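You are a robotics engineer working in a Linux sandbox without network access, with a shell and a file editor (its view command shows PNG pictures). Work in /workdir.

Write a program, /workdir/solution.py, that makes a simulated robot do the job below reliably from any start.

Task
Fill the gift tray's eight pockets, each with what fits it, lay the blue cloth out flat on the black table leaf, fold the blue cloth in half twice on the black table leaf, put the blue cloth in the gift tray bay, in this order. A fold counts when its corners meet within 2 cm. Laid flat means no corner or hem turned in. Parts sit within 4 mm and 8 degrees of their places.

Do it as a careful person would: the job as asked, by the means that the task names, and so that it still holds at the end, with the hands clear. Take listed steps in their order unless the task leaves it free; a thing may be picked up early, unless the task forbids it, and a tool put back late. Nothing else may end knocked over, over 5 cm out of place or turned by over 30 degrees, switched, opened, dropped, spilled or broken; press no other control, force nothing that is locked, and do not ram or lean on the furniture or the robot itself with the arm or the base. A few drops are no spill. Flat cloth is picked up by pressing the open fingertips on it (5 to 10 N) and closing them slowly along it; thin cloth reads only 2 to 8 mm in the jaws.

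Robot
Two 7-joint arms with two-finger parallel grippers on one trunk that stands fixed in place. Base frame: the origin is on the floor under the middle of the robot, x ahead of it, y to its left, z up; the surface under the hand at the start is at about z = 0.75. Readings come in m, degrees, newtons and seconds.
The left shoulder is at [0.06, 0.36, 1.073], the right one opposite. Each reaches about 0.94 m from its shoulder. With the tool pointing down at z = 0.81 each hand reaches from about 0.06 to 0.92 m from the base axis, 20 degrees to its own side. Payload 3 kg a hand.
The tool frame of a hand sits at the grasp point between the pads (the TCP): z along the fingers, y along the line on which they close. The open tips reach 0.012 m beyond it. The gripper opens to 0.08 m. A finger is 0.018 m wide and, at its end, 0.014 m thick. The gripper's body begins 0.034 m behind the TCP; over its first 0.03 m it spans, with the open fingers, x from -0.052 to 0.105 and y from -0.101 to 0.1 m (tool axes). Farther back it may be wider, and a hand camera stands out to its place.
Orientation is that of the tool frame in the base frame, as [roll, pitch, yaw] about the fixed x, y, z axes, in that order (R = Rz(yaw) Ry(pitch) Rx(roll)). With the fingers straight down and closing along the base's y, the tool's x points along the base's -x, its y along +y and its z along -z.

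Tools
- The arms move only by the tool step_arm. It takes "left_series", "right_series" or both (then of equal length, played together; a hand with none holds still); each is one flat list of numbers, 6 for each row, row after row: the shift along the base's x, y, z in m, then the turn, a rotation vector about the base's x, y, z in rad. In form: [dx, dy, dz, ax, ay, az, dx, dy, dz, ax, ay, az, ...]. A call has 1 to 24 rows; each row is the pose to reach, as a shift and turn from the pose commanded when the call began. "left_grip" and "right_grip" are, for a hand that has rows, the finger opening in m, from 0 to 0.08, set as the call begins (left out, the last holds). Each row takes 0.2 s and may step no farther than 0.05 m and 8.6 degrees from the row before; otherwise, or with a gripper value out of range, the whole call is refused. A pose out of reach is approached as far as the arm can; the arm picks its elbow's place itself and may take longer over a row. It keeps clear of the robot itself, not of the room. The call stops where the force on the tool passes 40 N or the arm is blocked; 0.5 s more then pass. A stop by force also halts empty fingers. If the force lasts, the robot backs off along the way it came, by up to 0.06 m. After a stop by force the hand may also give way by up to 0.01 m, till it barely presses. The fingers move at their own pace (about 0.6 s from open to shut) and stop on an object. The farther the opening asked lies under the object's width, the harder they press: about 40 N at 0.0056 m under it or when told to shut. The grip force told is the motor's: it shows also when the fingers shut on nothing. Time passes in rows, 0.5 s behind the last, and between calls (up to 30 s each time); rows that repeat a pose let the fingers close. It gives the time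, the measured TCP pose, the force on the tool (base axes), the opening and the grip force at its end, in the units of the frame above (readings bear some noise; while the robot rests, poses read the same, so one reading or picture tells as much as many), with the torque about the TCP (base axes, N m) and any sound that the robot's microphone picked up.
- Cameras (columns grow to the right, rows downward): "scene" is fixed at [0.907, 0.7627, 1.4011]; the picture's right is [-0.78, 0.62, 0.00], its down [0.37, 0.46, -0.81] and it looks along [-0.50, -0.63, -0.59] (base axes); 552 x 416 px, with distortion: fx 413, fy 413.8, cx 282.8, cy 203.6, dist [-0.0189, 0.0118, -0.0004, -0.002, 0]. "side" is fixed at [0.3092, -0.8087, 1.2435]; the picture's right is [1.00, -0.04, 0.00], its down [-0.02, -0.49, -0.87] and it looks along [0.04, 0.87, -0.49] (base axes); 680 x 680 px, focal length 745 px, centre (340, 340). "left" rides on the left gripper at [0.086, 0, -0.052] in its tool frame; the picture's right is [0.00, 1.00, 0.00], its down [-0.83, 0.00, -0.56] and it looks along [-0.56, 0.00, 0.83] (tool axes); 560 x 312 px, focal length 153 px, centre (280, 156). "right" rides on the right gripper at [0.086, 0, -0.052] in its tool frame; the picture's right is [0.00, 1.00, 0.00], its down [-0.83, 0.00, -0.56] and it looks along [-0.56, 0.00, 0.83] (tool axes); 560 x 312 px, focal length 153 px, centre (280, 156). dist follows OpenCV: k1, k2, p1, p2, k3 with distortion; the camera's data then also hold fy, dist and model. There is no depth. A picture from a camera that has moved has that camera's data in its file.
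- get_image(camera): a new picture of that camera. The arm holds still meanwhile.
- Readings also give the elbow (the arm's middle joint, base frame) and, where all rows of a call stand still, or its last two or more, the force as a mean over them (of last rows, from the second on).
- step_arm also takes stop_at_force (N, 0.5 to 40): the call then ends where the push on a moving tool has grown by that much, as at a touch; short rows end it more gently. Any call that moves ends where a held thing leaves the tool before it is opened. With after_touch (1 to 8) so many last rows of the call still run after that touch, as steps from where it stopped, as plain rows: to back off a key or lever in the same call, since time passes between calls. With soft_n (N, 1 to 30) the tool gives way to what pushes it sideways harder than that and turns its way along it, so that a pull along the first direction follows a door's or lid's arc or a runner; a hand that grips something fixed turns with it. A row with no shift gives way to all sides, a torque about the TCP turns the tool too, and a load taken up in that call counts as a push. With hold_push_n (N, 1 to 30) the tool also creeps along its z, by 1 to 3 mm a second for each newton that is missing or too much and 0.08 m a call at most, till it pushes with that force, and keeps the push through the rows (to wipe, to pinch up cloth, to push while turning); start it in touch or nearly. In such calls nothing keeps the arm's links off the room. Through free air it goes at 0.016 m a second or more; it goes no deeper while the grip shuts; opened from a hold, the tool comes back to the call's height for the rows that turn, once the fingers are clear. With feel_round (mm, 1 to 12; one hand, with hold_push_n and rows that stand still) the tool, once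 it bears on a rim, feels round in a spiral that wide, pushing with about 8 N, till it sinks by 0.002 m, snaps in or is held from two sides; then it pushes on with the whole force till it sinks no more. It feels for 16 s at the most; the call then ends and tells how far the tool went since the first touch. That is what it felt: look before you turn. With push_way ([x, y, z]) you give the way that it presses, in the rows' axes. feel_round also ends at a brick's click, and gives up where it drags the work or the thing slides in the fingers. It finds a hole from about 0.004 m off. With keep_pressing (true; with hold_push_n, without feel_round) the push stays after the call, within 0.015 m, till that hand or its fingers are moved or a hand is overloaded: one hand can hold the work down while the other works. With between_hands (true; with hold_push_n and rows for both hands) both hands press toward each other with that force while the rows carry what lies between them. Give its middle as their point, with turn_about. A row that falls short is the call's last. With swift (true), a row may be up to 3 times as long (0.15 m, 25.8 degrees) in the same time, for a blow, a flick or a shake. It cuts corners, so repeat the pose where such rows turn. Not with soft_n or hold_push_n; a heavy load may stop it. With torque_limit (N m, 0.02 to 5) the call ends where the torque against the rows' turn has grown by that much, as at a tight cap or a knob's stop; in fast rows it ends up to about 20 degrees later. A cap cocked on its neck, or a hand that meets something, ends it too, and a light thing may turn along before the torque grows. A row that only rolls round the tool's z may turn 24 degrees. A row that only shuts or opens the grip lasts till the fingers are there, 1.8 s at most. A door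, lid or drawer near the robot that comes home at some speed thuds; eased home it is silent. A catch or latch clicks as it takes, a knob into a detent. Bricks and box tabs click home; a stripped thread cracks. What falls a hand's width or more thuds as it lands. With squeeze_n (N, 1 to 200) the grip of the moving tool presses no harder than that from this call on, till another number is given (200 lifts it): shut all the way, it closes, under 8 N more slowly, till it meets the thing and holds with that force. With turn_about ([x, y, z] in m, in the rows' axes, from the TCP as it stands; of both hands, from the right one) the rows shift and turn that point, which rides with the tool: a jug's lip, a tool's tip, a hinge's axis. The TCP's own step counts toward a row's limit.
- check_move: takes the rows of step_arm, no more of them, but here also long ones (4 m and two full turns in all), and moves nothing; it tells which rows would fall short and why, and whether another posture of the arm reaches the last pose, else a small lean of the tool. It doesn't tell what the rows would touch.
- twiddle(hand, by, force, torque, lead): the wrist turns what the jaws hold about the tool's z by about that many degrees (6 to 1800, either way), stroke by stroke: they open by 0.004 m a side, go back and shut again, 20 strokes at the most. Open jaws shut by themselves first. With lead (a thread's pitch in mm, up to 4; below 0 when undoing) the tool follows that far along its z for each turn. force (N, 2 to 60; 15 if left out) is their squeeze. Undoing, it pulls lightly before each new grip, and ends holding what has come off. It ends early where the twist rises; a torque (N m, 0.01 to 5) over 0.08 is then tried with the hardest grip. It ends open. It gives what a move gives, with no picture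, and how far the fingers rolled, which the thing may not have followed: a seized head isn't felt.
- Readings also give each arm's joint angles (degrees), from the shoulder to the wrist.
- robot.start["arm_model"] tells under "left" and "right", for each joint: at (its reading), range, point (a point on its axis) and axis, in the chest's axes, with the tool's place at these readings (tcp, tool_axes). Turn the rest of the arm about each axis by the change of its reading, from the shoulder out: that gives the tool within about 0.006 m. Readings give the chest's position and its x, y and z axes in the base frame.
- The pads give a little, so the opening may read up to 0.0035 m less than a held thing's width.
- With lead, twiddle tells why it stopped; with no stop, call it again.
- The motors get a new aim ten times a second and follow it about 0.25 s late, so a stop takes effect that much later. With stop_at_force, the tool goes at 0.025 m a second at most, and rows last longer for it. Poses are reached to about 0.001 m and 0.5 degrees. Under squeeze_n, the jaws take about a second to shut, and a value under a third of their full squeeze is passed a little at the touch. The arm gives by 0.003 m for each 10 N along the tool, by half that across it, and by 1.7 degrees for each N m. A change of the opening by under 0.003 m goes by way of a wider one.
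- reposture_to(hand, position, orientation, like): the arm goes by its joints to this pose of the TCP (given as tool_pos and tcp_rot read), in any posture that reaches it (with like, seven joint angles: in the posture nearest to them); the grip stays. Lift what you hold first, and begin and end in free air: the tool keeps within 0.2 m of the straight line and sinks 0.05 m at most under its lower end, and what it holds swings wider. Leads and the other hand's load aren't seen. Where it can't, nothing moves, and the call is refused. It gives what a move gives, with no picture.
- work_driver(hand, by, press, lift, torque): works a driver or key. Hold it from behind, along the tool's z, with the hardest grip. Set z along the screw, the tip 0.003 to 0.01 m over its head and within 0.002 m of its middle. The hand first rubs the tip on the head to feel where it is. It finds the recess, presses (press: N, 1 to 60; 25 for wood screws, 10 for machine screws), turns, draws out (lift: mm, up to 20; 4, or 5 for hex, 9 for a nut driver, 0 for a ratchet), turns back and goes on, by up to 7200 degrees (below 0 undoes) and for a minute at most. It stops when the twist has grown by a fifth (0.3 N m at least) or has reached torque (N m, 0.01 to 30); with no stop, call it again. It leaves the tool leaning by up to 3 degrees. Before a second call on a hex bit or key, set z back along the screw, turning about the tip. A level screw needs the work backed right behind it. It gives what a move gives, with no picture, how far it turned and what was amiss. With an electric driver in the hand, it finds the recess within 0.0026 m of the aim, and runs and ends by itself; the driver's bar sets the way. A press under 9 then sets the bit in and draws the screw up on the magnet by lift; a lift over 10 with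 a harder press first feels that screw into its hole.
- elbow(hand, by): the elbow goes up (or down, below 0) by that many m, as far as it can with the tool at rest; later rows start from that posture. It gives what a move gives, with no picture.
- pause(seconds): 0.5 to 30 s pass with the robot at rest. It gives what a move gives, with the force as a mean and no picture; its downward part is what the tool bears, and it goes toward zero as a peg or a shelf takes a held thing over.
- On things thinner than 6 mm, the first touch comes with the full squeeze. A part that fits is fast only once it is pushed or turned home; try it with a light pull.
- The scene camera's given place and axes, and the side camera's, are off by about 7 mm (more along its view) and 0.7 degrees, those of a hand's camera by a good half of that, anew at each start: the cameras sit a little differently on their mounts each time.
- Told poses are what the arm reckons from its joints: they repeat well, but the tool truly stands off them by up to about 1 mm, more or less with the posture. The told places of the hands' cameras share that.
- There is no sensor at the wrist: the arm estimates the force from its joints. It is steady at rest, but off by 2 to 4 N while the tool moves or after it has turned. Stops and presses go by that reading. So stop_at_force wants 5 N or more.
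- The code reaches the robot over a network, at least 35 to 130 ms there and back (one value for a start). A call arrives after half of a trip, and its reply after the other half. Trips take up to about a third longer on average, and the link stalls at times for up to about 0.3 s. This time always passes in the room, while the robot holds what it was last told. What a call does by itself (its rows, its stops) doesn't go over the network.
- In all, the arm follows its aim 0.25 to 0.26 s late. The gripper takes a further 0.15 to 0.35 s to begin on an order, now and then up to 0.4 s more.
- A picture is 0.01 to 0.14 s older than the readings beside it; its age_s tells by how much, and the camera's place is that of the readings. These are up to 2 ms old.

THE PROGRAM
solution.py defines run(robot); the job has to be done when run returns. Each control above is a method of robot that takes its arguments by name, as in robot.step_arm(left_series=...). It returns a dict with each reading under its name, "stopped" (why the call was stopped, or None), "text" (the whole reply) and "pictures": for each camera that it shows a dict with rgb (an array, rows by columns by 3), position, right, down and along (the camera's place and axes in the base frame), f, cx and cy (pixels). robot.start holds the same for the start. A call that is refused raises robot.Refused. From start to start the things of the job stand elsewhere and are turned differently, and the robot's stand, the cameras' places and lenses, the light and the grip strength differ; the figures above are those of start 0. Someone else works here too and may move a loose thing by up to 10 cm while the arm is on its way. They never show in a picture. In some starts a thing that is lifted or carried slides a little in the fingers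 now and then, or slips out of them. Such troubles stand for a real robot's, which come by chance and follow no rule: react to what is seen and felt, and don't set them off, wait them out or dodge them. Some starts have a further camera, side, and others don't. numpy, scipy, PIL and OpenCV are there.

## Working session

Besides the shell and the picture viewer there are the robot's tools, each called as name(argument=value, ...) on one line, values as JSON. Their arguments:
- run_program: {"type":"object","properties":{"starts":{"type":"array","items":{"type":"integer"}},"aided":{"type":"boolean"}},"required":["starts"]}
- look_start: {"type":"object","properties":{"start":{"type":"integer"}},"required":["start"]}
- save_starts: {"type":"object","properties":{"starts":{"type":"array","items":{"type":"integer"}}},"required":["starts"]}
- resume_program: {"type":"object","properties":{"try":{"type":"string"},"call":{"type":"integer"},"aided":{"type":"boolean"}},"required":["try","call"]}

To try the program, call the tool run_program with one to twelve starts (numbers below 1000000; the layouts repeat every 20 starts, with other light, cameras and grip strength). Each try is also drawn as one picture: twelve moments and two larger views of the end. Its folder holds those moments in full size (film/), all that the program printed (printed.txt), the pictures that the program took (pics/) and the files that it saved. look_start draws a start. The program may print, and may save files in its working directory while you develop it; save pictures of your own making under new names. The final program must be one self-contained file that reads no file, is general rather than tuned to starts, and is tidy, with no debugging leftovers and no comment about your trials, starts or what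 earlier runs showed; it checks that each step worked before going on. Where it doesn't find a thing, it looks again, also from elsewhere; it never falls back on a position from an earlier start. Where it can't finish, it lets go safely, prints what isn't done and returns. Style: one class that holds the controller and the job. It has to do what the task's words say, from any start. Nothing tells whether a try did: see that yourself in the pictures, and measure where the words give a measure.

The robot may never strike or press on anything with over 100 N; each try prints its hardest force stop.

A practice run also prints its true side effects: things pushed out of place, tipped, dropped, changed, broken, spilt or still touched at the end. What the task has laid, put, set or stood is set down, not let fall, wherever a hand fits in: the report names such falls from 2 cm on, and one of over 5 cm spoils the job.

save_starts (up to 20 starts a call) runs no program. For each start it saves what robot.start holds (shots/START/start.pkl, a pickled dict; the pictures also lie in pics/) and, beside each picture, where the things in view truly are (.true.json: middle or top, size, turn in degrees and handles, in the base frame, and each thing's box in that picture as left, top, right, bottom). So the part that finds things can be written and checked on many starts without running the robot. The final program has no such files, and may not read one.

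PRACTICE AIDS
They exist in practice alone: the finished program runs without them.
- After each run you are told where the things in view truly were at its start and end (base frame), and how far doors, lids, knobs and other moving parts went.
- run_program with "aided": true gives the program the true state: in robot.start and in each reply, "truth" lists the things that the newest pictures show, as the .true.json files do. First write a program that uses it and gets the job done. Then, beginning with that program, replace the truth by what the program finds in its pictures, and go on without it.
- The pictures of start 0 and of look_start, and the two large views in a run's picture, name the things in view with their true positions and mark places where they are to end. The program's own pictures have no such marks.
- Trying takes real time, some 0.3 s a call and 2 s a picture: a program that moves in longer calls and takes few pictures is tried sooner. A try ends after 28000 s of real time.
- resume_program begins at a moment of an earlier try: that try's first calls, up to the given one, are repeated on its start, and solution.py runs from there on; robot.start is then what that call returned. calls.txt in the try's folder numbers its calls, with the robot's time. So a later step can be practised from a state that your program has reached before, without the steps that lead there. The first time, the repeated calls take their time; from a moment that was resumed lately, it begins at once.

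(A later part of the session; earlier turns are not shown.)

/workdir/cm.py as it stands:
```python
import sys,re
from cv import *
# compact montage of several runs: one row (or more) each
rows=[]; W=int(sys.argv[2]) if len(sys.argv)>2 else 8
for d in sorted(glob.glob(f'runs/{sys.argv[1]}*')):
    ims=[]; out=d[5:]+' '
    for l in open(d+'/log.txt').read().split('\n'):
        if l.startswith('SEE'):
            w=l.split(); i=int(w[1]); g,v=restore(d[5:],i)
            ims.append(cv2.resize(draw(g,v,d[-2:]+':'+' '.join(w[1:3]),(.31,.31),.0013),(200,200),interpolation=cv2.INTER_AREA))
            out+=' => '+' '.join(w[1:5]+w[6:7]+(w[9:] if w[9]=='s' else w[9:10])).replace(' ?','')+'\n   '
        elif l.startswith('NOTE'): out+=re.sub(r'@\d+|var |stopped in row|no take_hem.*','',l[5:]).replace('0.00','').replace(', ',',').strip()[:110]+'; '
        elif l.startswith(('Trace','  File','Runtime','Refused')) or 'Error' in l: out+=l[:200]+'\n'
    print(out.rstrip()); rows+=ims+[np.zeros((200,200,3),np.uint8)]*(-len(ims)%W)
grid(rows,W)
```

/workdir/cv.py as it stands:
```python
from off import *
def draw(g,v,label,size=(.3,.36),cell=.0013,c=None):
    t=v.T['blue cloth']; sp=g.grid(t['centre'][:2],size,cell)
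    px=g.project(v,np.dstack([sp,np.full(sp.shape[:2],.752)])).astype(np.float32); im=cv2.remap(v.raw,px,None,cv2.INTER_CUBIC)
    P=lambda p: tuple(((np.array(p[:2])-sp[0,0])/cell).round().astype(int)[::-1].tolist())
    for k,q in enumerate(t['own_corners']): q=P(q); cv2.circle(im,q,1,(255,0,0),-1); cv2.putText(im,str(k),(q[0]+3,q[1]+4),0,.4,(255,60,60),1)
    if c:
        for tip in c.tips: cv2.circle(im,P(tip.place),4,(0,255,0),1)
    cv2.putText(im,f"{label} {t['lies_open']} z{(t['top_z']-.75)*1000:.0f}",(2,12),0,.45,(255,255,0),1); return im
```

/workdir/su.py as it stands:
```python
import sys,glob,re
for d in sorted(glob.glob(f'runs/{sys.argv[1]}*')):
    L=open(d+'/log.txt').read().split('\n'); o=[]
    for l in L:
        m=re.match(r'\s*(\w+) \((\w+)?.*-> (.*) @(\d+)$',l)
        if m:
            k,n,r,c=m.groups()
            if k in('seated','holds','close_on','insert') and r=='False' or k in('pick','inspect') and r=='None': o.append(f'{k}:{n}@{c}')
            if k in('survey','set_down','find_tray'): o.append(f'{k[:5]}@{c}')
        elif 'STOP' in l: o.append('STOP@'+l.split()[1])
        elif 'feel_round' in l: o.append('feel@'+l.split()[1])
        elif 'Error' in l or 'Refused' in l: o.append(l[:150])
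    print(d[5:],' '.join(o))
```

run_program(starts=[47,77,61,79,64,42], aided=true)

```text
start 47: the program ran to its end; ended at 2277 s after 1116 calls; force stops 0; side effects: none; picture: runs/047_start47/film.png
truly, at the start (base frame, m): gift tray middle [0.396, -0.46, 0.758], turned 0.0 degrees; cleaner bottle middle [0.279, 0.31, 0.763], turned -82.0 degrees; mini driver middle [0.49, 0.146, 0.758], turned -140.0 degrees; lens brush middle [0.364, 0.406, 0.759], turned 168.0 degrees; gel pot middle [0.357, 0.099, 0.761], turned 161.0 degrees; pad pot middle [0.53, 0.032, 0.76], turned 158.0 degrees; screw vial middle [0.484, 0.35, 0.763], turned -56.0 degrees; hook box middle [0.388, 0.319, 0.759], turned 113.0 degrees; wax cube middle [0.525, -0.125, 0.761], turned 102.0 degrees; blue cloth middle [0.386, -0.037, 0.766], its own corners [[0.347, 0.052, 0.751], [0.342, -0.053, 0.752], [0.362, -0.149, 0.751], [0.442, 0.002, 0.751]], 33% lying open; black table leaf top [0.418, -0.05, 0.75], turned -90.0 degrees; gift tray bay top [0.396, -0.401, 0.753], turned 0.0 degrees; left temple arm middle [0.65, -0.209, 0.779], turned to -0.0 degrees (shut 85.0, open 0.0); corner tab middle [0.641, 0.069, 0.807], turned to 5.0 degrees (shut 0.0, open 90.0); corner tab middle [0.641, 0.067, 0.804], turned to 0.0 degrees (shut 0.0, open 90.0); right temple arm middle [0.748, -0.298, 0.78], turned to 0.0 degrees (shut 88.0, open 0.0)
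truly, at the end (base frame, m): gift tray middle [0.395, -0.461, 0.758], turned 0.0 degrees; cleaner bottle middle [0.36, -0.536, 0.767], turned 1.0 degrees; mini driver middle [0.357, -0.499, 0.763], turned 0.0 degrees; lens brush middle [0.447, -0.499, 0.763], turned 0.0 degrees; gel pot middle [0.456, -0.54, 0.765], turned -139.0 degrees; pad pot middle [0.419, -0.577, 0.764], turned 143.0 degrees; screw vial middle [0.464, -0.583, 0.767], turned -71.0 degrees; hook box middle [0.331, -0.577, 0.763], turned 1.0 degrees; wax cube middle [0.377, -0.578, 0.765], turned 90.0 degrees; blue cloth middle [0.398, 0.0, 0.752], its own corners [[0.512, -0.124, 0.755], [0.516, 0.11, 0.751], [0.284, 0.126, 0.751], [0.272, -0.106, 0.762]], 96% lying open; black table leaf top [0.418, -0.05, 0.75], turned -90.0 degrees; gift tray bay top [0.395, -0.402, 0.753], turned 0.0 degrees; corner tab middle [0.642, 0.069, 0.807], turned to 5.0 degrees (shut 0.0, open 90.0); corner tab middle [0.641, 0.066, 0.804], turned to 0.1 degrees (shut 0.0, open 90.0); box near end wall middle [0.646, 0.114, 0.803], turned to 0.0 degrees (shut 0.0, open 90.0); box near end wall middle [0.646, 0.116, 0.805], turned to 0.0 degrees (shut 0.0, open 90.0)
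truly, parts that move: left temple arm turns from 85 (shut) to 0 (open) degrees: -0 at the start, -0 to -0 on the way, -0 at the end; corner tab turns from 0 (shut) to 90 (open) degrees: 5 at the start, 0 to 5 on the way, 5 at the end; corner tab turns from 0 (shut) to 90 (open) degrees: 0 at the start, 0 to 0.1 on the way, 0.1 at the end; right temple arm turns from 88 (shut) to 0 (open) degrees: 0 at the start, 0 to 0 on the way, 0 at the end; lid ear turns from 0 (shut) to 90 (open) degrees: 90 at the start, 90 to 90 on the way, 90 at the end; tuck flap turns from 0 (shut) to 105 (open) degrees: 90 at the start, 90 to 90 on the way, 90 at the end; lid ear turns from 0 (shut) to 90 (open) degrees: 0 at the start, 0 to 0.1 on the way, 0.1 at the end; lid ear turns from 0 (shut) to 90 (open) degrees: 0 at the start, 0 to 0 on the way, 0 at the end
8 3438 1116

start 77: the program ran to its end; ended at 3156 s after 1489 calls; force stops 2, the hardest at 40 N; side effects: none; picture: runs/047_start77/film.png
truly, at the start (base frame, m): gift tray middle [0.315, -0.347, 0.758], turned -2.0 degrees; cleaner bottle middle [0.384, 0.43, 0.763], turned -15.0 degrees; mini driver middle [0.413, 0.093, 0.758], turned -10.0 degrees; lens brush middle [0.331, 0.247, 0.759], turned -148.0 degrees; gel pot middle [0.296, 0.145, 0.761], turned 88.0 degrees; pad pot middle [0.376, 0.339, 0.76], turned 3.0 degrees; screw vial middle [0.505, 0.357, 0.763], turned -138.0 degrees; hook box middle [0.488, 0.153, 0.759], turned -53.0 degrees; wax cube middle [0.428, 0.215, 0.761], turned -14.0 degrees; blue cloth middle [0.299, -0.014, 0.766], its own corners [[0.261, 0.079, 0.751], [0.285, -0.024, 0.75], [0.318, -0.125, 0.751], [0.365, 0.06, 0.752]], 35% lying open; black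 table leaf top [0.368, 0.0, 0.75], turned -90.0 degrees; gift tray bay top [0.317, -0.288, 0.753], turned -2.0 degrees; corner tab middle [0.604, 0.212, 0.805], turned to 0.0 degrees (shut 0.0, open 90.0); box near end wall middle [0.596, 0.166, 0.806], turned to 3.0 degrees (shut 0.0, open 90.0); box near end wall middle [0.595, 0.164, 0.803], turned to 0.0 degrees (shut 0.0, open 90.0); lid ear middle [0.612, 0.256, 0.804], turned to 0.0 degrees (shut 0.0, open 90.0)
truly, at the end (base frame, m): gift tray middle [0.313, -0.346, 0.758], turned -2.0 degrees; cleaner bottle middle [0.273, -0.419, 0.767], turned -2.0 degrees; mini driver middle [0.268, -0.382, 0.762], turned 178.0 degrees; lens brush middle [0.362, -0.386, 0.763], turned -2.0 degrees; gel pot middle [0.37, -0.427, 0.765], turned 161.0 degrees; pad pot middle [0.331, -0.461, 0.764], turned 121.0 degrees; screw vial middle [0.375, -0.47, 0.767], turned -157.0 degrees; hook box middle [0.244, -0.46, 0.763], turned -2.0 degrees; wax cube middle [0.29, -0.461, 0.765], turned -2.0 degrees; blue cloth middle [0.358, 0.001, 0.753], its own corners [[0.474, 0.129, 0.751], [0.237, 0.105, 0.752], [0.238, -0.119, 0.751], [0.452, -0.099, 0.751]], 90% lying open; black table leaf top [0.368, 0.0, 0.75], turned -90.0 degrees; gift tray bay top [0.315, -0.287, 0.753], turned -2.0 degrees; corner tab middle [0.591, 0.119, 0.807], turned to 5.0 degrees (shut 0.0, open 90.0); corner tab middle [0.591, 0.117, 0.804], turned to 0.0 degrees (shut 0.0, open 90.0); box near end wall middle [0.596, 0.166, 0.806], turned to 3.0 degrees (shut 0.0, open 90.0); torn plastic bag middle [0.516, 0.534, 0.752], its own corners [[0.471, 0.433, 0.752], [0.563, 0.433, 0.751], [0.563, 0.643, 0.753], [0.471, 0.643, 0.753]], 100% lying open
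truly, parts that move: corner tab turns from 0 (shut) to 90 (open) degrees: 0 at the start, 0 to 90 on the way, 90 at the end; box near end wall turns from 0 (shut) to 90 (open) degrees: 3 at the start, 3 to 3 on the way, 3 at the end; box near end wall turns from 0 (shut) to 90 (open) degrees: 0 at the start, 0 to 0 on the way, 0 at the end; lid ear turns from 0 (shut) to 90 (open) degrees: 0 at the start, 0 to 90 on the way, 90 at the end; tuck flap turns from 0 (shut) to 105 (open) degrees: 90 at the start, 90 to 90 on the way, 90 at the end; lid ear turns from 0 (shut) to 90 (open) degrees: 0 at the start, 0 to 0 on the way, 0 at the end; lid ear turns from 0 (shut) to 90 (open) degrees: 0 at the start, 0 to 0 on the way, 0 at the end; lid ear turns from 0 (shut) to 90 (open) degrees: 90 at the start, 90 to 90 on the way, 90 at the end
8 4718 1489

start 61: the program ran to its end; ended at 1796 s after 928 calls; force stops 2, the hardest at 40 N; side effects: none; picture: runs/047_start61/film.png
truly, at the start (base frame, m): gift tray middle [0.601, -0.296, 0.758], turned -176.0 degrees; cleaner bottle middle [0.518, 0.28, 0.763], turned 78.0 degrees; mini driver middle [0.681, 0.234, 0.758], turned 26.0 degrees; lens brush middle [0.726, 0.116, 0.759], turned 73.0 degrees; gel pot middle [0.786, 0.15, 0.761], turned 84.0 degrees; pad pot middle [0.609, 0.414, 0.76], turned 111.0 degrees; screw vial middle [0.75, 0.051, 0.763], turned -114.0 degrees; hook box middle [0.592, 0.196, 0.759], turned 142.0 degrees; wax cube middle [0.597, 0.361, 0.761], turned 139.0 degrees; blue cloth middle [0.561, 0.006, 0.766], its own corners [[0.554, 0.106, 0.751], [0.539, 0.008, 0.751], [0.509, -0.045, 0.753], [0.6, 0.002, 0.75]], 26% lying open; black table leaf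 top [0.618, 0.0, 0.75], turned -90.0 degrees; gift tray bay top [0.604, -0.355, 0.753], turned -176.0 degrees; box near end wall middle [0.846, 0.166, 0.806], turned to 3.0 degrees (shut 0.0, open 90.0); box near end wall middle [0.845, 0.163, 0.803], turned to 0.0 degrees (shut 0.0, open 90.0); corner tab middle [0.841, 0.119, 0.807], turned to 5.0 degrees (shut 0.0, open 90.0); corner tab middle [0.841, 0.116, 0.804], turned to 0.0 degrees (shut 0.0, open 90.0)
truly, at the end (base frame, m): gift tray middle [0.601, -0.293, 0.758], turned -176.0 degrees; cleaner bottle middle [0.632, -0.216, 0.767], turned -176.0 degrees; mini driver middle [0.78, 0.102, 0.758], turned -1.0 degrees; lens brush middle [0.548, -0.26, 0.763], turned -176.0 degrees; gel pot middle [0.534, -0.219, 0.765], turned 121.0 degrees; pad pot middle [0.57, -0.18, 0.764], turned 104.0 degrees; screw vial middle [0.525, -0.177, 0.767], turned -121.0 degrees; hook box middle [0.657, -0.173, 0.763], turned -176.0 degrees; wax cube middle [0.611, -0.176, 0.765], turned 94.0 degrees; blue cloth middle [0.63, -0.348, 0.76], its own corners [[0.592, -0.413, 0.77], [0.576, -0.41, 0.756], [0.576, -0.412, 0.757], [0.568, -0.397, 0.762]], 24% lying open; black table leaf top [0.618, 0.0, 0.75], turned -90.0 degrees; gift tray bay top [0.606, -0.352, 0.753], turned -176.0 degrees; clear plastic bag middle [0.911, -0.387, 0.753], its own corners [[0.805, -0.352, 0.755], [0.814, -0.443, 0.751], [1.023, -0.422, 0.751], [1.014, -0.331, 0.755]], 100% lying open; left temple arm middle [0.85, -0.159, 0.779], turned to -0.0 degrees (shut 85.0, open 0.0); clear plastic bag middle [0.913, -0.415, 0.758], its own corners [[0.803, -0.391, 0.759], [0.823, -0.481, 0.762], [1.027, -0.438, 0.753], [1.009, -0.348, 0.759]],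 100% lying open; clear plastic bag middle [0.915, -0.414, 0.755], its own corners [[0.804, -0.408, 0.754], [0.838, -0.492, 0.764], [1.032, -0.418, 0.753], [1.0, -0.333, 0.759]], 100% lying open
truly, parts that move: box near end wall turns from 0 (shut) to 90 (open) degrees: 3 at the start, 3 to 3 on the way, 3 at the end; box near end wall turns from 0 (shut) to 90 (open) degrees: 0 at the start, 0 to 0 on the way, 0 at the end; corner tab turns from 0 (shut) to 90 (open) degrees: 5 at the start, 0 to 5 on the way, 5 at the end; corner tab turns from 0 (shut) to 90 (open) degrees: 0 at the start, 0 to 0 on the way, 0 at the end; lid ear turns from 0 (shut) to 90 (open) degrees: 90 at the start, 90 to 90 on the way, 90 at the end; lid ear turns from 0 (shut) to 90 (open) degrees: 0 at the start, 0 to 0 on the way, 0 at the end; corner tab turns from 0 (shut) to 90 (open) degrees: 0 at the start, 0 to 90 on the way, 0 at the end; box near end wall turns from 0 (shut) to 90 (open) degrees: 3 at the start, 0 to 90 on the way, 0 at the end
7 2541 928

start 79: the program ran to its end; ended at 668 s after 375 calls; force stops 0; side effects: none; picture: runs/047_start79/film.png
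truly, at the start (base frame, m): gift tray middle [0.58, -0.331, 0.758], turned 87.0 degrees; cleaner bottle middle [0.672, 0.016, 0.763], turned -86.0 degrees; mini driver middle [0.463, 0.165, 0.758], turned -165.0 degrees; lens brush middle [0.599, 0.19, 0.759], turned 42.0 degrees; gel pot middle [0.464, 0.07, 0.761], turned -25.0 degrees; pad pot middle [0.678, 0.185, 0.76], turned 44.0 degrees; screw vial middle [0.734, 0.078, 0.763], turned 171.0 degrees; hook box middle [0.607, 0.063, 0.759], turned -133.0 degrees; wax cube middle [0.573, 0.333, 0.761], turned 33.0 degrees; blue cloth middle [0.56, -0.078, 0.764], its own corners [[0.536, 0.016, 0.751], [0.543, -0.088, 0.75], [0.607, -0.204, 0.751], [0.629, 0.003, 0.751]], 39% lying open; black table leaf top [0.568, -0.05, 0.75], turned -90.0 degrees; gift tray bay top [0.521, -0.328, 0.753], turned 87.0 degrees; left temple arm middle [0.8, -0.209, 0.779], turned to -0.0 degrees (shut 85.0, open 0.0); corner tab middle [0.804, 0.162, 0.805], turned to 0.0 degrees (shut 0.0, open 90.0); corner tab middle [0.803, 0.16, 0.803], turned to 0.0 degrees (shut 0.0, open 90.0); box near end wall middle [0.796, 0.116, 0.806], turned to 3.0 degrees (shut 0.0, open 90.0)
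truly, at the end (base frame, m): gift tray middle [0.578, -0.333, 0.758], turned 87.0 degrees; cleaner bottle middle [0.65, -0.373, 0.767], turned 87.0 degrees; mini driver middle [0.612, -0.377, 0.762], turned 87.0 degrees; lens brush middle [0.617, -0.283, 0.763], turned 87.0 degrees; gel pot middle [0.658, -0.275, 0.765], turned 137.0 degrees; pad pot middle [0.693, -0.313, 0.764], turned 23.0 degrees; screw vial middle [0.701, -0.27, 0.767], turned 150.0 degrees; hook box middle [0.69, -0.402, 0.763], turned -93.0 degrees; wax cube middle [0.692, -0.357, 0.765], turned -3.0 degrees; blue cloth middle [0.525, -0.33, 0.758], its own corners [[0.458, -0.389, 0.757], [0.472, -0.379, 0.758], [0.482, -0.388, 0.757], [0.46, -0.388, 0.756]], 26% lying open; black table leaf top [0.568, -0.05, 0.75], turned -90.0 degrees; gift tray bay top [0.519, -0.33, 0.753], turned 87.0 degrees; left temple arm middle [0.8, -0.209, 0.779], turned to -0.0 degrees (shut 85.0, open 0.0); clear plastic bag middle [0.861, -0.437, 0.753], its own corners [[0.755, -0.402, 0.755], [0.764, -0.493, 0.751], [0.973, -0.472, 0.751], [0.964, -0.38, 0.755]], 100% lying open; right temple arm middle [0.898, -0.298, 0.78], turned to 0.0 degrees (shut 88.0, open 0.0); clear plastic bag middle [0.863, -0.465, 0.758], its own corners [[0.753, -0.441, 0.759], [0.773, -0.53, 0.762], [0.977, -0.488, 0.753], [0.959, -0.398, 0.759]], 100% lying open
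truly, parts that move: left temple arm turns from 85 (shut) to 0 (open) degrees: -0 at the start, -0 to -0 on the way, -0 at the end; corner tab turns from 0 (shut) to 90 (open) degrees: 0 at the start, 0 to 5 on the way, 5 at the end; corner tab turns from 0 (shut) to 90 (open) degrees: 0 at the start, 0 to 0 on the way, 0 at the end; box near end wall turns from 0 (shut) to 90 (open) degrees: 3 at the start, 0 to 90 on the way, 0 at the end; lid ear turns from 0 (shut) to 90 (open) degrees: 90 at the start, 90 to 90 on the way, 90 at the end; lid ear turns from 0 (shut) to 90 (open) degrees: 0 at the start, 0 to 0 on the way, 0 at the end; lid ear turns from 0 (shut) to 90 (open) degrees: 0 at the start, 0 to 0 on the way, 0 at the end; corner tab turns from 0 (shut) to 90 (open) degrees: 0 at the start, 0 to 90 on the way, 90 at the end
8 950 375

start 64: the program ran to its end; ended at 1859 s after 976 calls; force stops 2, the hardest at 40 N; side effects: none; picture: runs/047_start64/film.png
truly, at the start (base frame, m): gift tray middle [0.431, -0.321, 0.758], turned 2.0 degrees; cleaner bottle middle [0.399, 0.472, 0.763], turned 42.0 degrees; mini driver middle [0.379, 0.371, 0.758], turned -107.0 degrees; lens brush middle [0.381, 0.275, 0.759], turned -5.0 degrees; gel pot middle [0.418, 0.161, 0.761], turned -15.0 degrees; pad pot middle [0.572, 0.244, 0.76], turned 84.0 degrees; screw vial middle [0.562, 0.06, 0.763], turned -175.0 degrees; hook box middle [0.64, 0.258, 0.759], turned 75.0 degrees; wax cube middle [0.519, 0.473, 0.761], turned -125.0 degrees; blue cloth middle [0.447, 0.013, 0.765], its own corners [[0.418, 0.115, 0.751], [0.424, -0.003, 0.752], [0.398, -0.062, 0.752], [0.484, 0.005, 0.751]], 30% lying open; black table leaf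 top [0.468, 0.05, 0.75], turned -90.0 degrees; gift tray bay top [0.428, -0.262, 0.753], turned 2.0 degrees; left temple arm middle [0.7, -0.109, 0.779], turned to -0.0 degrees (shut 85.0, open 0.0); lid ear middle [0.712, 0.306, 0.804], turned to 0.0 degrees (shut 0.0, open 90.0); corner tab middle [0.704, 0.262, 0.805], turned to 0.0 degrees (shut 0.0, open 90.0); lid ear middle [0.711, 0.304, 0.802], turned to 0.0 degrees (shut 0.0, open 90.0)
truly, at the end (base frame, m): gift tray middle [0.43, -0.322, 0.758], turned 2.0 degrees; cleaner bottle middle [0.397, -0.398, 0.767], turned 3.0 degrees; mini driver middle [0.39, -0.361, 0.762], turned 2.0 degrees; lens brush middle [0.483, -0.357, 0.763], turned 2.0 degrees; gel pot middle [0.496, -0.399, 0.765], turned 47.0 degrees; pad pot middle [0.459, -0.437, 0.764], turned 74.0 degrees; screw vial middle [0.503, -0.441, 0.767], turned -155.0 degrees; hook box middle [0.371, -0.441, 0.763], turned 3.0 degrees; wax cube middle [0.417, -0.439, 0.765], turned -178.0 degrees; blue cloth middle [0.439, 0.0, 0.752], its own corners [[0.572, -0.107, 0.751], [0.525, 0.111, 0.756], [0.309, 0.108, 0.751], [0.335, -0.127, 0.751]], 94% lying open; black table leaf top [0.468, 0.05, 0.75], turned -90.0 degrees; gift tray bay top [0.428, -0.263, 0.753], turned 2.0 degrees; left temple arm middle [0.7, -0.109, 0.779], turned to -0.0 degrees (shut 85.0, open 0.0); corner tab middle [0.691, 0.169, 0.807], turned to 5.0 degrees (shut 0.0, open 90.0); corner tab middle [0.691, 0.166, 0.804], turned to 0.0 degrees (shut 0.0, open 90.0); box near end wall middle [0.695, 0.214, 0.803], turned to 0.0 degrees (shut 0.0, open 90.0)
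truly, parts that move: left temple arm turns from 85 (shut) to 0 (open) degrees: -0 at the start, -0 to -0 on the way, -0 at the end; lid ear turns from 0 (shut) to 90 (open) degrees: 0 at the start, 0 to 0 on the way, 0 at the end; corner tab turns from 0 (shut) to 90 (open) degrees: 0 at the start, 0 to 90 on the way, 0 at the end; lid ear turns from 0 (shut) to 90 (open) degrees: 0 at the start, 0 to 0 on the way, 0 at the end; box near end wall turns from 0 (shut) to 90 (open) degrees: 3 at the start, 0 to 90 on the way, 0 at the end; lid ear turns from 0 (shut) to 90 (open) degrees: 0 at the start, 0 to 90 on the way, 90 at the end; corner tab turns from 0 (shut) to 90 (open) degrees: 5 at the start, 0 to 5 on the way, 5 at the end; box near end wall turns from 0 (shut) to 90 (open) degrees: 3 at the start, 3 to 3 on the way, 3 at the end
8 2639 976

start 42: the program ran to its end; ended at 2357 s after 1153 calls; force stops 0; side effects: kit driver on the floor; picture: runs/047_start42/film.png
truly, at the start (base frame, m): gift tray middle [0.501, -0.394, 0.758], turned -176.0 degrees; cleaner bottle middle [0.571, 0.392, 0.763], turned 175.0 degrees; mini driver middle [0.433, 0.393, 0.758], turned 110.0 degrees; lens brush middle [0.416, 0.202, 0.759], turned 98.0 degrees; gel pot middle [0.563, 0.184, 0.761], turned 15.0 degrees; pad pot middle [0.623, 0.299, 0.76], turned -106.0 degrees; screw vial middle [0.623, 0.068, 0.763], turned 162.0 degrees; hook box middle [0.526, 0.094, 0.759], turned 95.0 degrees; wax cube middle [0.553, 0.301, 0.761], turned 93.0 degrees; blue cloth middle [0.475, -0.06, 0.765], its own corners [[0.442, 0.041, 0.751], [0.433, -0.061, 0.752], [0.502, -0.201, 0.751], [0.554, -0.002, 0.751]], 36% lying open; black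 table leaf top [0.518, 0.0, 0.75], turned -90.0 degrees; gift tray bay top [0.504, -0.452, 0.753], turned -176.0 degrees; box near end wall middle [0.746, 0.166, 0.806], turned to 3.0 degrees (shut 0.0, open 90.0); box near end wall middle [0.745, 0.164, 0.803], turned to 0.0 degrees (shut 0.0, open 90.0); corner tab middle [0.741, 0.119, 0.807], turned to 5.0 degrees (shut 0.0, open 90.0); corner tab middle [0.754, 0.212, 0.805], turned to 0.0 degrees (shut 0.0, open 90.0)
truly, at the end (base frame, m): gift tray middle [0.5, -0.393, 0.758], turned -176.0 degrees; cleaner bottle middle [0.53, -0.315, 0.767], turned -176.0 degrees; mini driver middle [0.232, 0.202, 0.008], turned -117.0 degrees; lens brush middle [0.447, -0.359, 0.763], turned -176.0 degrees; gel pot middle [0.432, -0.318, 0.765], turned -86.0 degrees; pad pot middle [0.467, -0.279, 0.764], turned -113.0 degrees; screw vial middle [0.423, -0.277, 0.767], turned -28.0 degrees; hook box middle [0.556, -0.272, 0.763], turned -176.0 degrees; wax cube middle [0.511, -0.275, 0.765], turned 94.0 degrees; blue cloth middle [0.512, 0.0, 0.754], its own corners [[0.613, -0.12, 0.751], [0.403, -0.109, 0.76], [0.398, 0.125, 0.751], [0.639, 0.087, 0.751]], 84% lying open; black table leaf top [0.518, 0.0, 0.75], turned -90.0 degrees; gift tray bay top [0.504, -0.452, 0.753], turned -176.0 degrees; corner tab middle [0.741, 0.119, 0.807], turned to 5.0 degrees (shut 0.0, open 90.0); corner tab middle [0.741, 0.117, 0.804], turned to 0.0 degrees (shut 0.0, open 90.0); box near end wall middle [0.746, 0.166, 0.806], turned to 3.0 degrees (shut 0.0, open 90.0); left temple arm middle [0.75, -0.159, 0.779], turned to -0.0 degrees (shut 85.0, open 0.0)
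truly, parts that move: box near end wall turns from 0 (shut) to 90 (open) degrees: 3 at the start, 3 to 3 on the way, 3 at the end; box near end wall turns from 0 (shut) to 90 (open) degrees: 0 at the start, 0 to 0 on the way, 0 at the end; corner tab turns from 0 (shut) to 90 (open) degrees: 5 at the start, 0 to 5 on the way, 5 at the end; lid ear turns from 0 (shut) to 90 (open) degrees: 90 at the start, 90 to 90 on the way, 90 at the end; lid ear turns from 0 (shut) to 90 (open) degrees: 0 at the start, 0 to 0 on the way, 0 at the end; corner tab turns from 0 (shut) to 90 (open) degrees: 0 at the start, 0 to 90 on the way, 5 at the end; box near end wall turns from 0 (shut) to 90 (open) degrees: 3 at the start, 0 to 90 on the way, 3 at the end; left temple arm turns from 85 (shut) to 0 (open) degrees: -0 at the start, -0 to -0 on the way, -0 at the end
7 3686 1153
```

```bash
cd /workdir; python3 su.py 047 | sed 's/ STOP@[0-9]*//g' | cut -c1-500; python3 cm.py 047_start47 9 | cut -c1-200
```

```text
047_start42 find_@6 surve@20 set_d@41 holds:mini@53 insert:mini@53 set_d@57 holds:mini@68 insert:mini@68 set_d@72 holds:mini@83 insert:mini@83 set_d@87 holds:mini@98 insert:mini@98 set_d@102 holds:mini@113 insert:mini@113 set_d@117 holds:mini@128 insert:mini@128 set_d@132 holds:mini@143 insert:mini@143 set_d@147 set_d@205 set_d@276 close_on:cleaner@334 pick:cleaner@334 set_d@349
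047_start47 find_@6 surve@20 pick:mini@26 close_on:mini@49 pick:mini@49 surve@55 set_d@72 close_on:lens@113 pick:lens@113 close_on:lens@125 pick:lens@125 surve@131 close_on:lens@144 pick:lens@144 close_on:lens@156 pick:lens@156 surve@162 close_on:lens@175 pick:lens@175 set_d@192 seated:hook@229 set_d@268 pick:cleaner@332 pick:cleaner@337 surve@343 surve@349 set_d@365
047_start61 find_@6 surve@20 set_d@42 holds:mini@55 insert:mini@55 set_d@59 holds:mini@70 insert:mini@70 set_d@74 holds:mini@85 insert:mini@85 set_d@89 holds:mini@100 insert:mini@100 set_d@104 holds:mini@115 insert:mini@115 set_d@119 holds:mini@130 insert:mini@130 set_d@134 holds:mini@145 insert:mini@145 set_d@149 set_d@166 set_d@205 set_d@247 holds:wax@262 insert:wax@262 set_d@267 set_d@309 set_d@352 set_d@392 pick:gel@399 set_d@420 set_d@461
047_start64 find_@6 surve@20 set_d@43 set_d@98 set_d@135 insert:screw@163 seated:screw@165 find_@169 find_@173 surve@179 close_on:screw@190 pick:screw@190 set_d@223 set_d@274
047_start77 find_@6 surve@20 insert:lens@128 set_d@136 inspect:lens@139 pick:lens@139 surve@145 inspect:hook@166 pick:hook@166 surve@172 inspect:hook@183 pick:hook@183 surve@189 pick:hook@201 set_d@217 set_d@277 seated:pad@319 set_d@368 inspect:cleaner@372 pick:cleaner@372 surve@378 set_d@394
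047_start79 find_@6 surve@20 pick:mini@25 set_d@108 pick:screw@147 pick:screw@151 surve@157 set_d@173 set_d@209
047_start47 packed 8 385;  => 122 @387 0.33 [131,221] [105,98,171,107]
   hem 2 -; held 0.148 [71,37];  => 124 @418 0.62 [227,228] [151,190,225,223]
   hem 0 3; held 0.184 [27,2];  => 126 @447 0.94 [246,246] [227,237,238,238]
   iron 89;  => 129 FLAT @467 0.97 [246,249] [233,241,243,238]
   fold_once;  => 130 STRIP @480 0.51 [127,256] s [-52,-60,-54,-57] t [124,-117,-127,118] z [1,4,4,1]
   fold_again;  => 131 @496 0.28 [138,141] s [3,7,-10,1] t [12,-14,-10,10] z [5,1,1,4] MAX 27
    => 132 @498 0.28 [138,141] s [3,7,-10,1] t [12,-14,-10,10] z [5,1,1,4] MAX 27
   hem - 2; held 0.135 [82,2];  => 135 @531 0.25 [122,175] [89,115,28,21]
   hem 2 -; held 0.135 [2,24];  => 137 @564 0.27 [119,198] [159,176,30,17]
   hem 2 -; held 0.135 [34,37];  => 139 @589 0.28 [119,207] [163,181,41,19]
   hem - -; held 0.135 [54,82];  => 141 @622 0.48 [197,227] [182,171,215,83]
   hem - -; held 0.167 [34,71];  => 142 @644 0.49 [199,236] [207,187,228,97]
   hem 2 -; no pinch  [0.0398,0.0394]; held 0.135 [2,2]; no carry  [2,2]; put_back;  => 145 @681 0.42 [153,248] [182,125,149,106]
   hem - -; held 0.182 [88,2]; no carry  [85,2]; put_back;  => 147 @718 0.44 [162,284] [104,167,167,191]
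   hem - -; held 0.165 [27,2];  => 149 @751 0.76 [222,242] [149,229,219,201]
   hem - 3; held 0.176 [27,2];  => 151 @781 0.77 [208,252] [155,232,162,226]
   hem 2 -; held 0.179 [2,31];  => 153 @812 0.79 [229,250] [152,226,220,238]
   iron 17;  => 156 @833 0.95 [245,249] [235,228,235,243]
   iron 92;  => 159 @853 0.96 [246,249] [230,234,236,240]
   iron 1;  => 162 @874 0.96 [245,250] [233,234,233,244]
   hem 3 2; held 0.184 [24,2];  => 164 @903 0.95 [248,249] [236,229,235,234]
   iron -5;  => 167 @924 0.96 [248,249] [236,230,233,242]
   iron 88;  => 170 @944 0.97 [248,251] [236,230,237,241]
   iron 1;  => 173 @965 0.95 [249,252] [230,234,238,239]
   hem 0 3; held 0.184 [2,2];  => 175 @994 0.93 [245,252] [213,235,240,240]
   iron -4;  => 178 @1015 0.96 [245,252] [229,235,239,239]
   iron -92;  => 181 @1032 0.94 [247,250] [228,235,242,232]
   iron -2;  => 184 @1051 0.96 [247,249] [232,233,238,242]
   hem 3 2; held 0.189 [2,17];  => 186 @1080 0.96 [249,249] [235,227,231,237]
   iron -91;  => 189 @1099 0.96 [249,249] [235,230,232,238]
   iron -91;  => 192 @1116 0.96 [250,250] [234,233,233,241]
```

View /workdir/tmp/a.png

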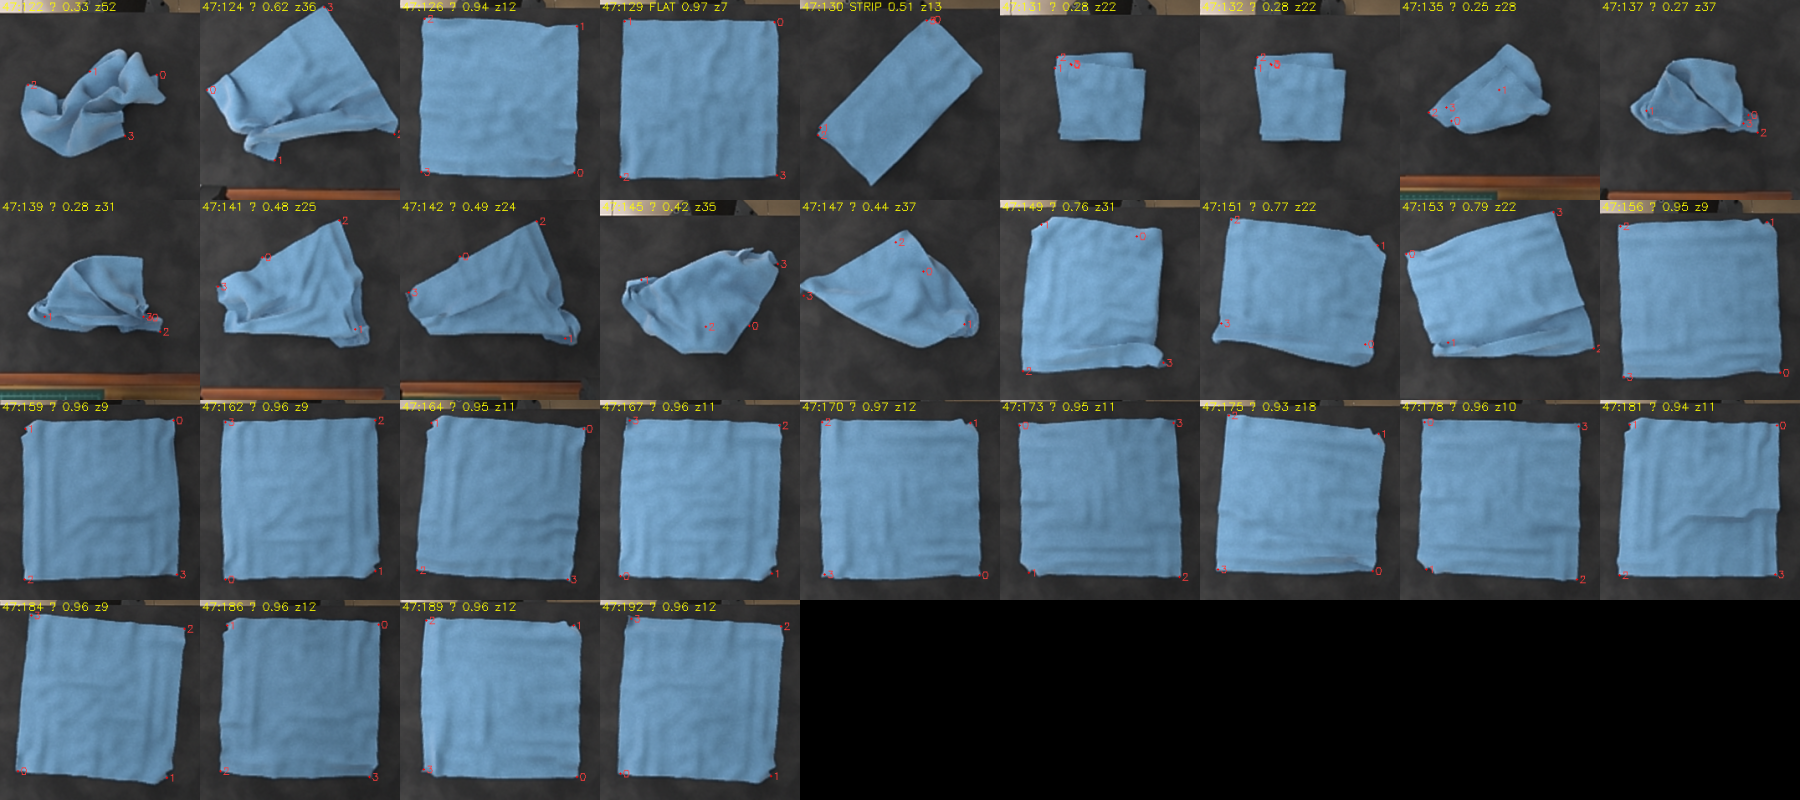

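```bash
cd /workdir; python3 cm.py '047_start[67][19]' 9 | cut -c1-200; cp tmp/a.png tmp/b.png;  python3 cm.py '047_start64' 9 | cut -c1-200
```

```text
047_start61 packed 7 485;  => 120 @488 0.26 [124,197] [99,61,102,114]
   hem 2 0; no pinch  [92,0.0399]; no pinch  [0.0399,0.0399]; no pinch  [0.0214,0.0403]; ; put_back;  => 126 @553 0.25 [111,224] [60,133,118,96]
   hem 2 -; held 0.166 [27,38];  => 129 @585 0.39 [147,280] [80,199,148,209]
   hem 0 3; no pinch  [0.0399,0.0399]; held 0.159 [25,21];  => 132 @631 0.66 [198,248] [128,242,198,232]
   hem 2 1; held 0.176 [21,19];  => 134 @663 0.91 [244,248] [227,239,223,240]
   iron -1;  => 137 @687 0.74 [229,248] [166,211,231,235]
   hem 2 1; held 0.175 [21,19];  => 140 @729 0.92 [244,247] [223,239,222,241]
   iron -1;  => 143 @748 0.73 [229,249] [160,208,233,236]
   hem 2 1; held 0.175 [23,19];  => 146 @786 0.89 [240,248] [227,239,206,241]
   iron 87;  => 149 @805 0.87 [238,248] [227,241,229,208]
   iron 90;  => 152 @824 0.8 [229,249] [225,239,172,231]
   iron -6;  => 155 @843 0.83 [236,246] [226,242,212,203]
   hem 3 2; held 0.154 [19,17];  => 157 FLAT @872 0.96 [246,250] [232,245,238,242]
   fold_once;  => 158 STRIP @885 0.49 [127,253] s [-62,-55,-61,-56] t [116,-116,-122,122] z [10,6,6,1]
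   fold_again; no pinch  [0.0661,0.0657]; put_back;  => 159 STRIP @900 0.49 [126,248] s [-63,-58,-61,-55] t [112,-114,-119,124] z [9,7,6,1]
   fold_again;  => 160 SQUARE @916 0.25 [128,128] s [11,0,-2,-8] t [-5,-2,-3,10] z [13,1,2,1] MAX 27
   move_folded; snap 161 bay  gaps [15.8,15.8] s,t,z [14,-2,-2,-9] [-6,-2,-4,12] [20,6,7,12] max 30 top 28 0.24;
047_start79 packed 8 270;  => 77 @274 0.39 [156,231] [104,132,208,94]
   hem 3 2; held 0.136 [2,24];  => 79 @303 0.86 [226,248] [240,214,238,212]
   iron -10;  => 82 FLAT @322 0.97 [247,249] [241,239,239,244]
   fold_once; no pinch  [0.036,0.036]; put_back;  => 83 FLAT @334 0.96 [246,250] [239,239,242,242]
   fold_once;  => 84 STRIP @347 0.5 [127,253] s [-56,-52,-55,-60] t [-125,119,123,-120] z [1,1,1,1]
   fold_again;  => 85 SQUARE @363 0.25 [131,131] s [-7,0,1,6] t [3,4,1,-8] z [1,2,2,1] MAX 17
   move_folded; snap 86 bay  gaps [16.0,16.0] s,t,z [-10,4,14,-8] [-3,7,-1,-2] [7,8,7,6] max 24 top 24 0.26;
047_start64 packed 8 314;  => 88 @316 0.3 [154,188] [118,64,109,128]
   hem 2 0; no pinch  [0.04,0.0403]; held 0.143 [18,22]; put_back;  => 92 @368 0.39 [115,318] [188,112,137,167]
   hem - 0; held 0.244 [31,24];  => 93 @388 0.44 [163,307] [222,181,156,233]
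   hem 1 2; held 0.155 [64,9];  => 96 @421 0.4 [139,307] [180,161,148,216]
   hem - -; held 0.148 [33,35];  => 97 @444 0.49 [191,223] [135,132,150,144]
   hem - -; held 0.148 [24,33];  => 99 @477 0.63 [218,243] [133,138,202,233]
   hem 0 3; held 0.175 [22,9];  => 101 @509 0.89 [241,251] [205,211,231,236]
   iron -1;  => 104 @533 0.81 [232,250] [203,173,227,237]
   iron -1;  => 107 @557 0.93 [250,254] [217,209,241,241]
   iron 88;  => 110 @582 0.84 [238,249] [215,203,240,192]
   hem 3 2; held 0.186 [22,22];  => 111 @603 0.82 [239,254] [223,169,231,237]
   iron 0;  => 114 @629 0.95 [249,251] [223,210,241,242]
   iron 89;  => 117 @654 0.96 [252,253] [222,212,244,244]
   iron 0;  => 120 @680 0.93 [249,251] [220,217,245,235]
   hem 0 3; no pinch  [0.04,0.04]; no pinch  [0.04,0.04]; no pinch  [0.04,0.04]; ; put_back;  => 125 @718 0.86 [244,250] [215,217,242,192]
   iron 8;  => 128 @744 0.91 [248,249] [218,217,243,222]
   iron 90;  => 131 @769 0.92 [248,254] [222,210,241,235]
   iron 3;  => 134 @795 0.82 [232,254] [218,202,245,193]
   hem 0 3; held 0.146 [62,2];  => 136 @828 0.85 [233,250] [195,215,227,233]
   iron 3;  => 139 @854 0.94 [249,251] [223,217,242,232]
   iron 90;  => 142 @879 0.92 [247,252] [225,210,240,233]
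   iron 2;  => 145 @905 0.75 [214,256] [217,155,245,207]
   hem 0 3; held 0.149 [31,22];  => 147 @937 0.9 [235,254] [201,218,227,240]
   iron -2;  => 150 @956 0.93 [248,252] [220,214,241,233]
   iron 89;  => 153 @976 0.94 [248,255] [223,216,236,238]
```

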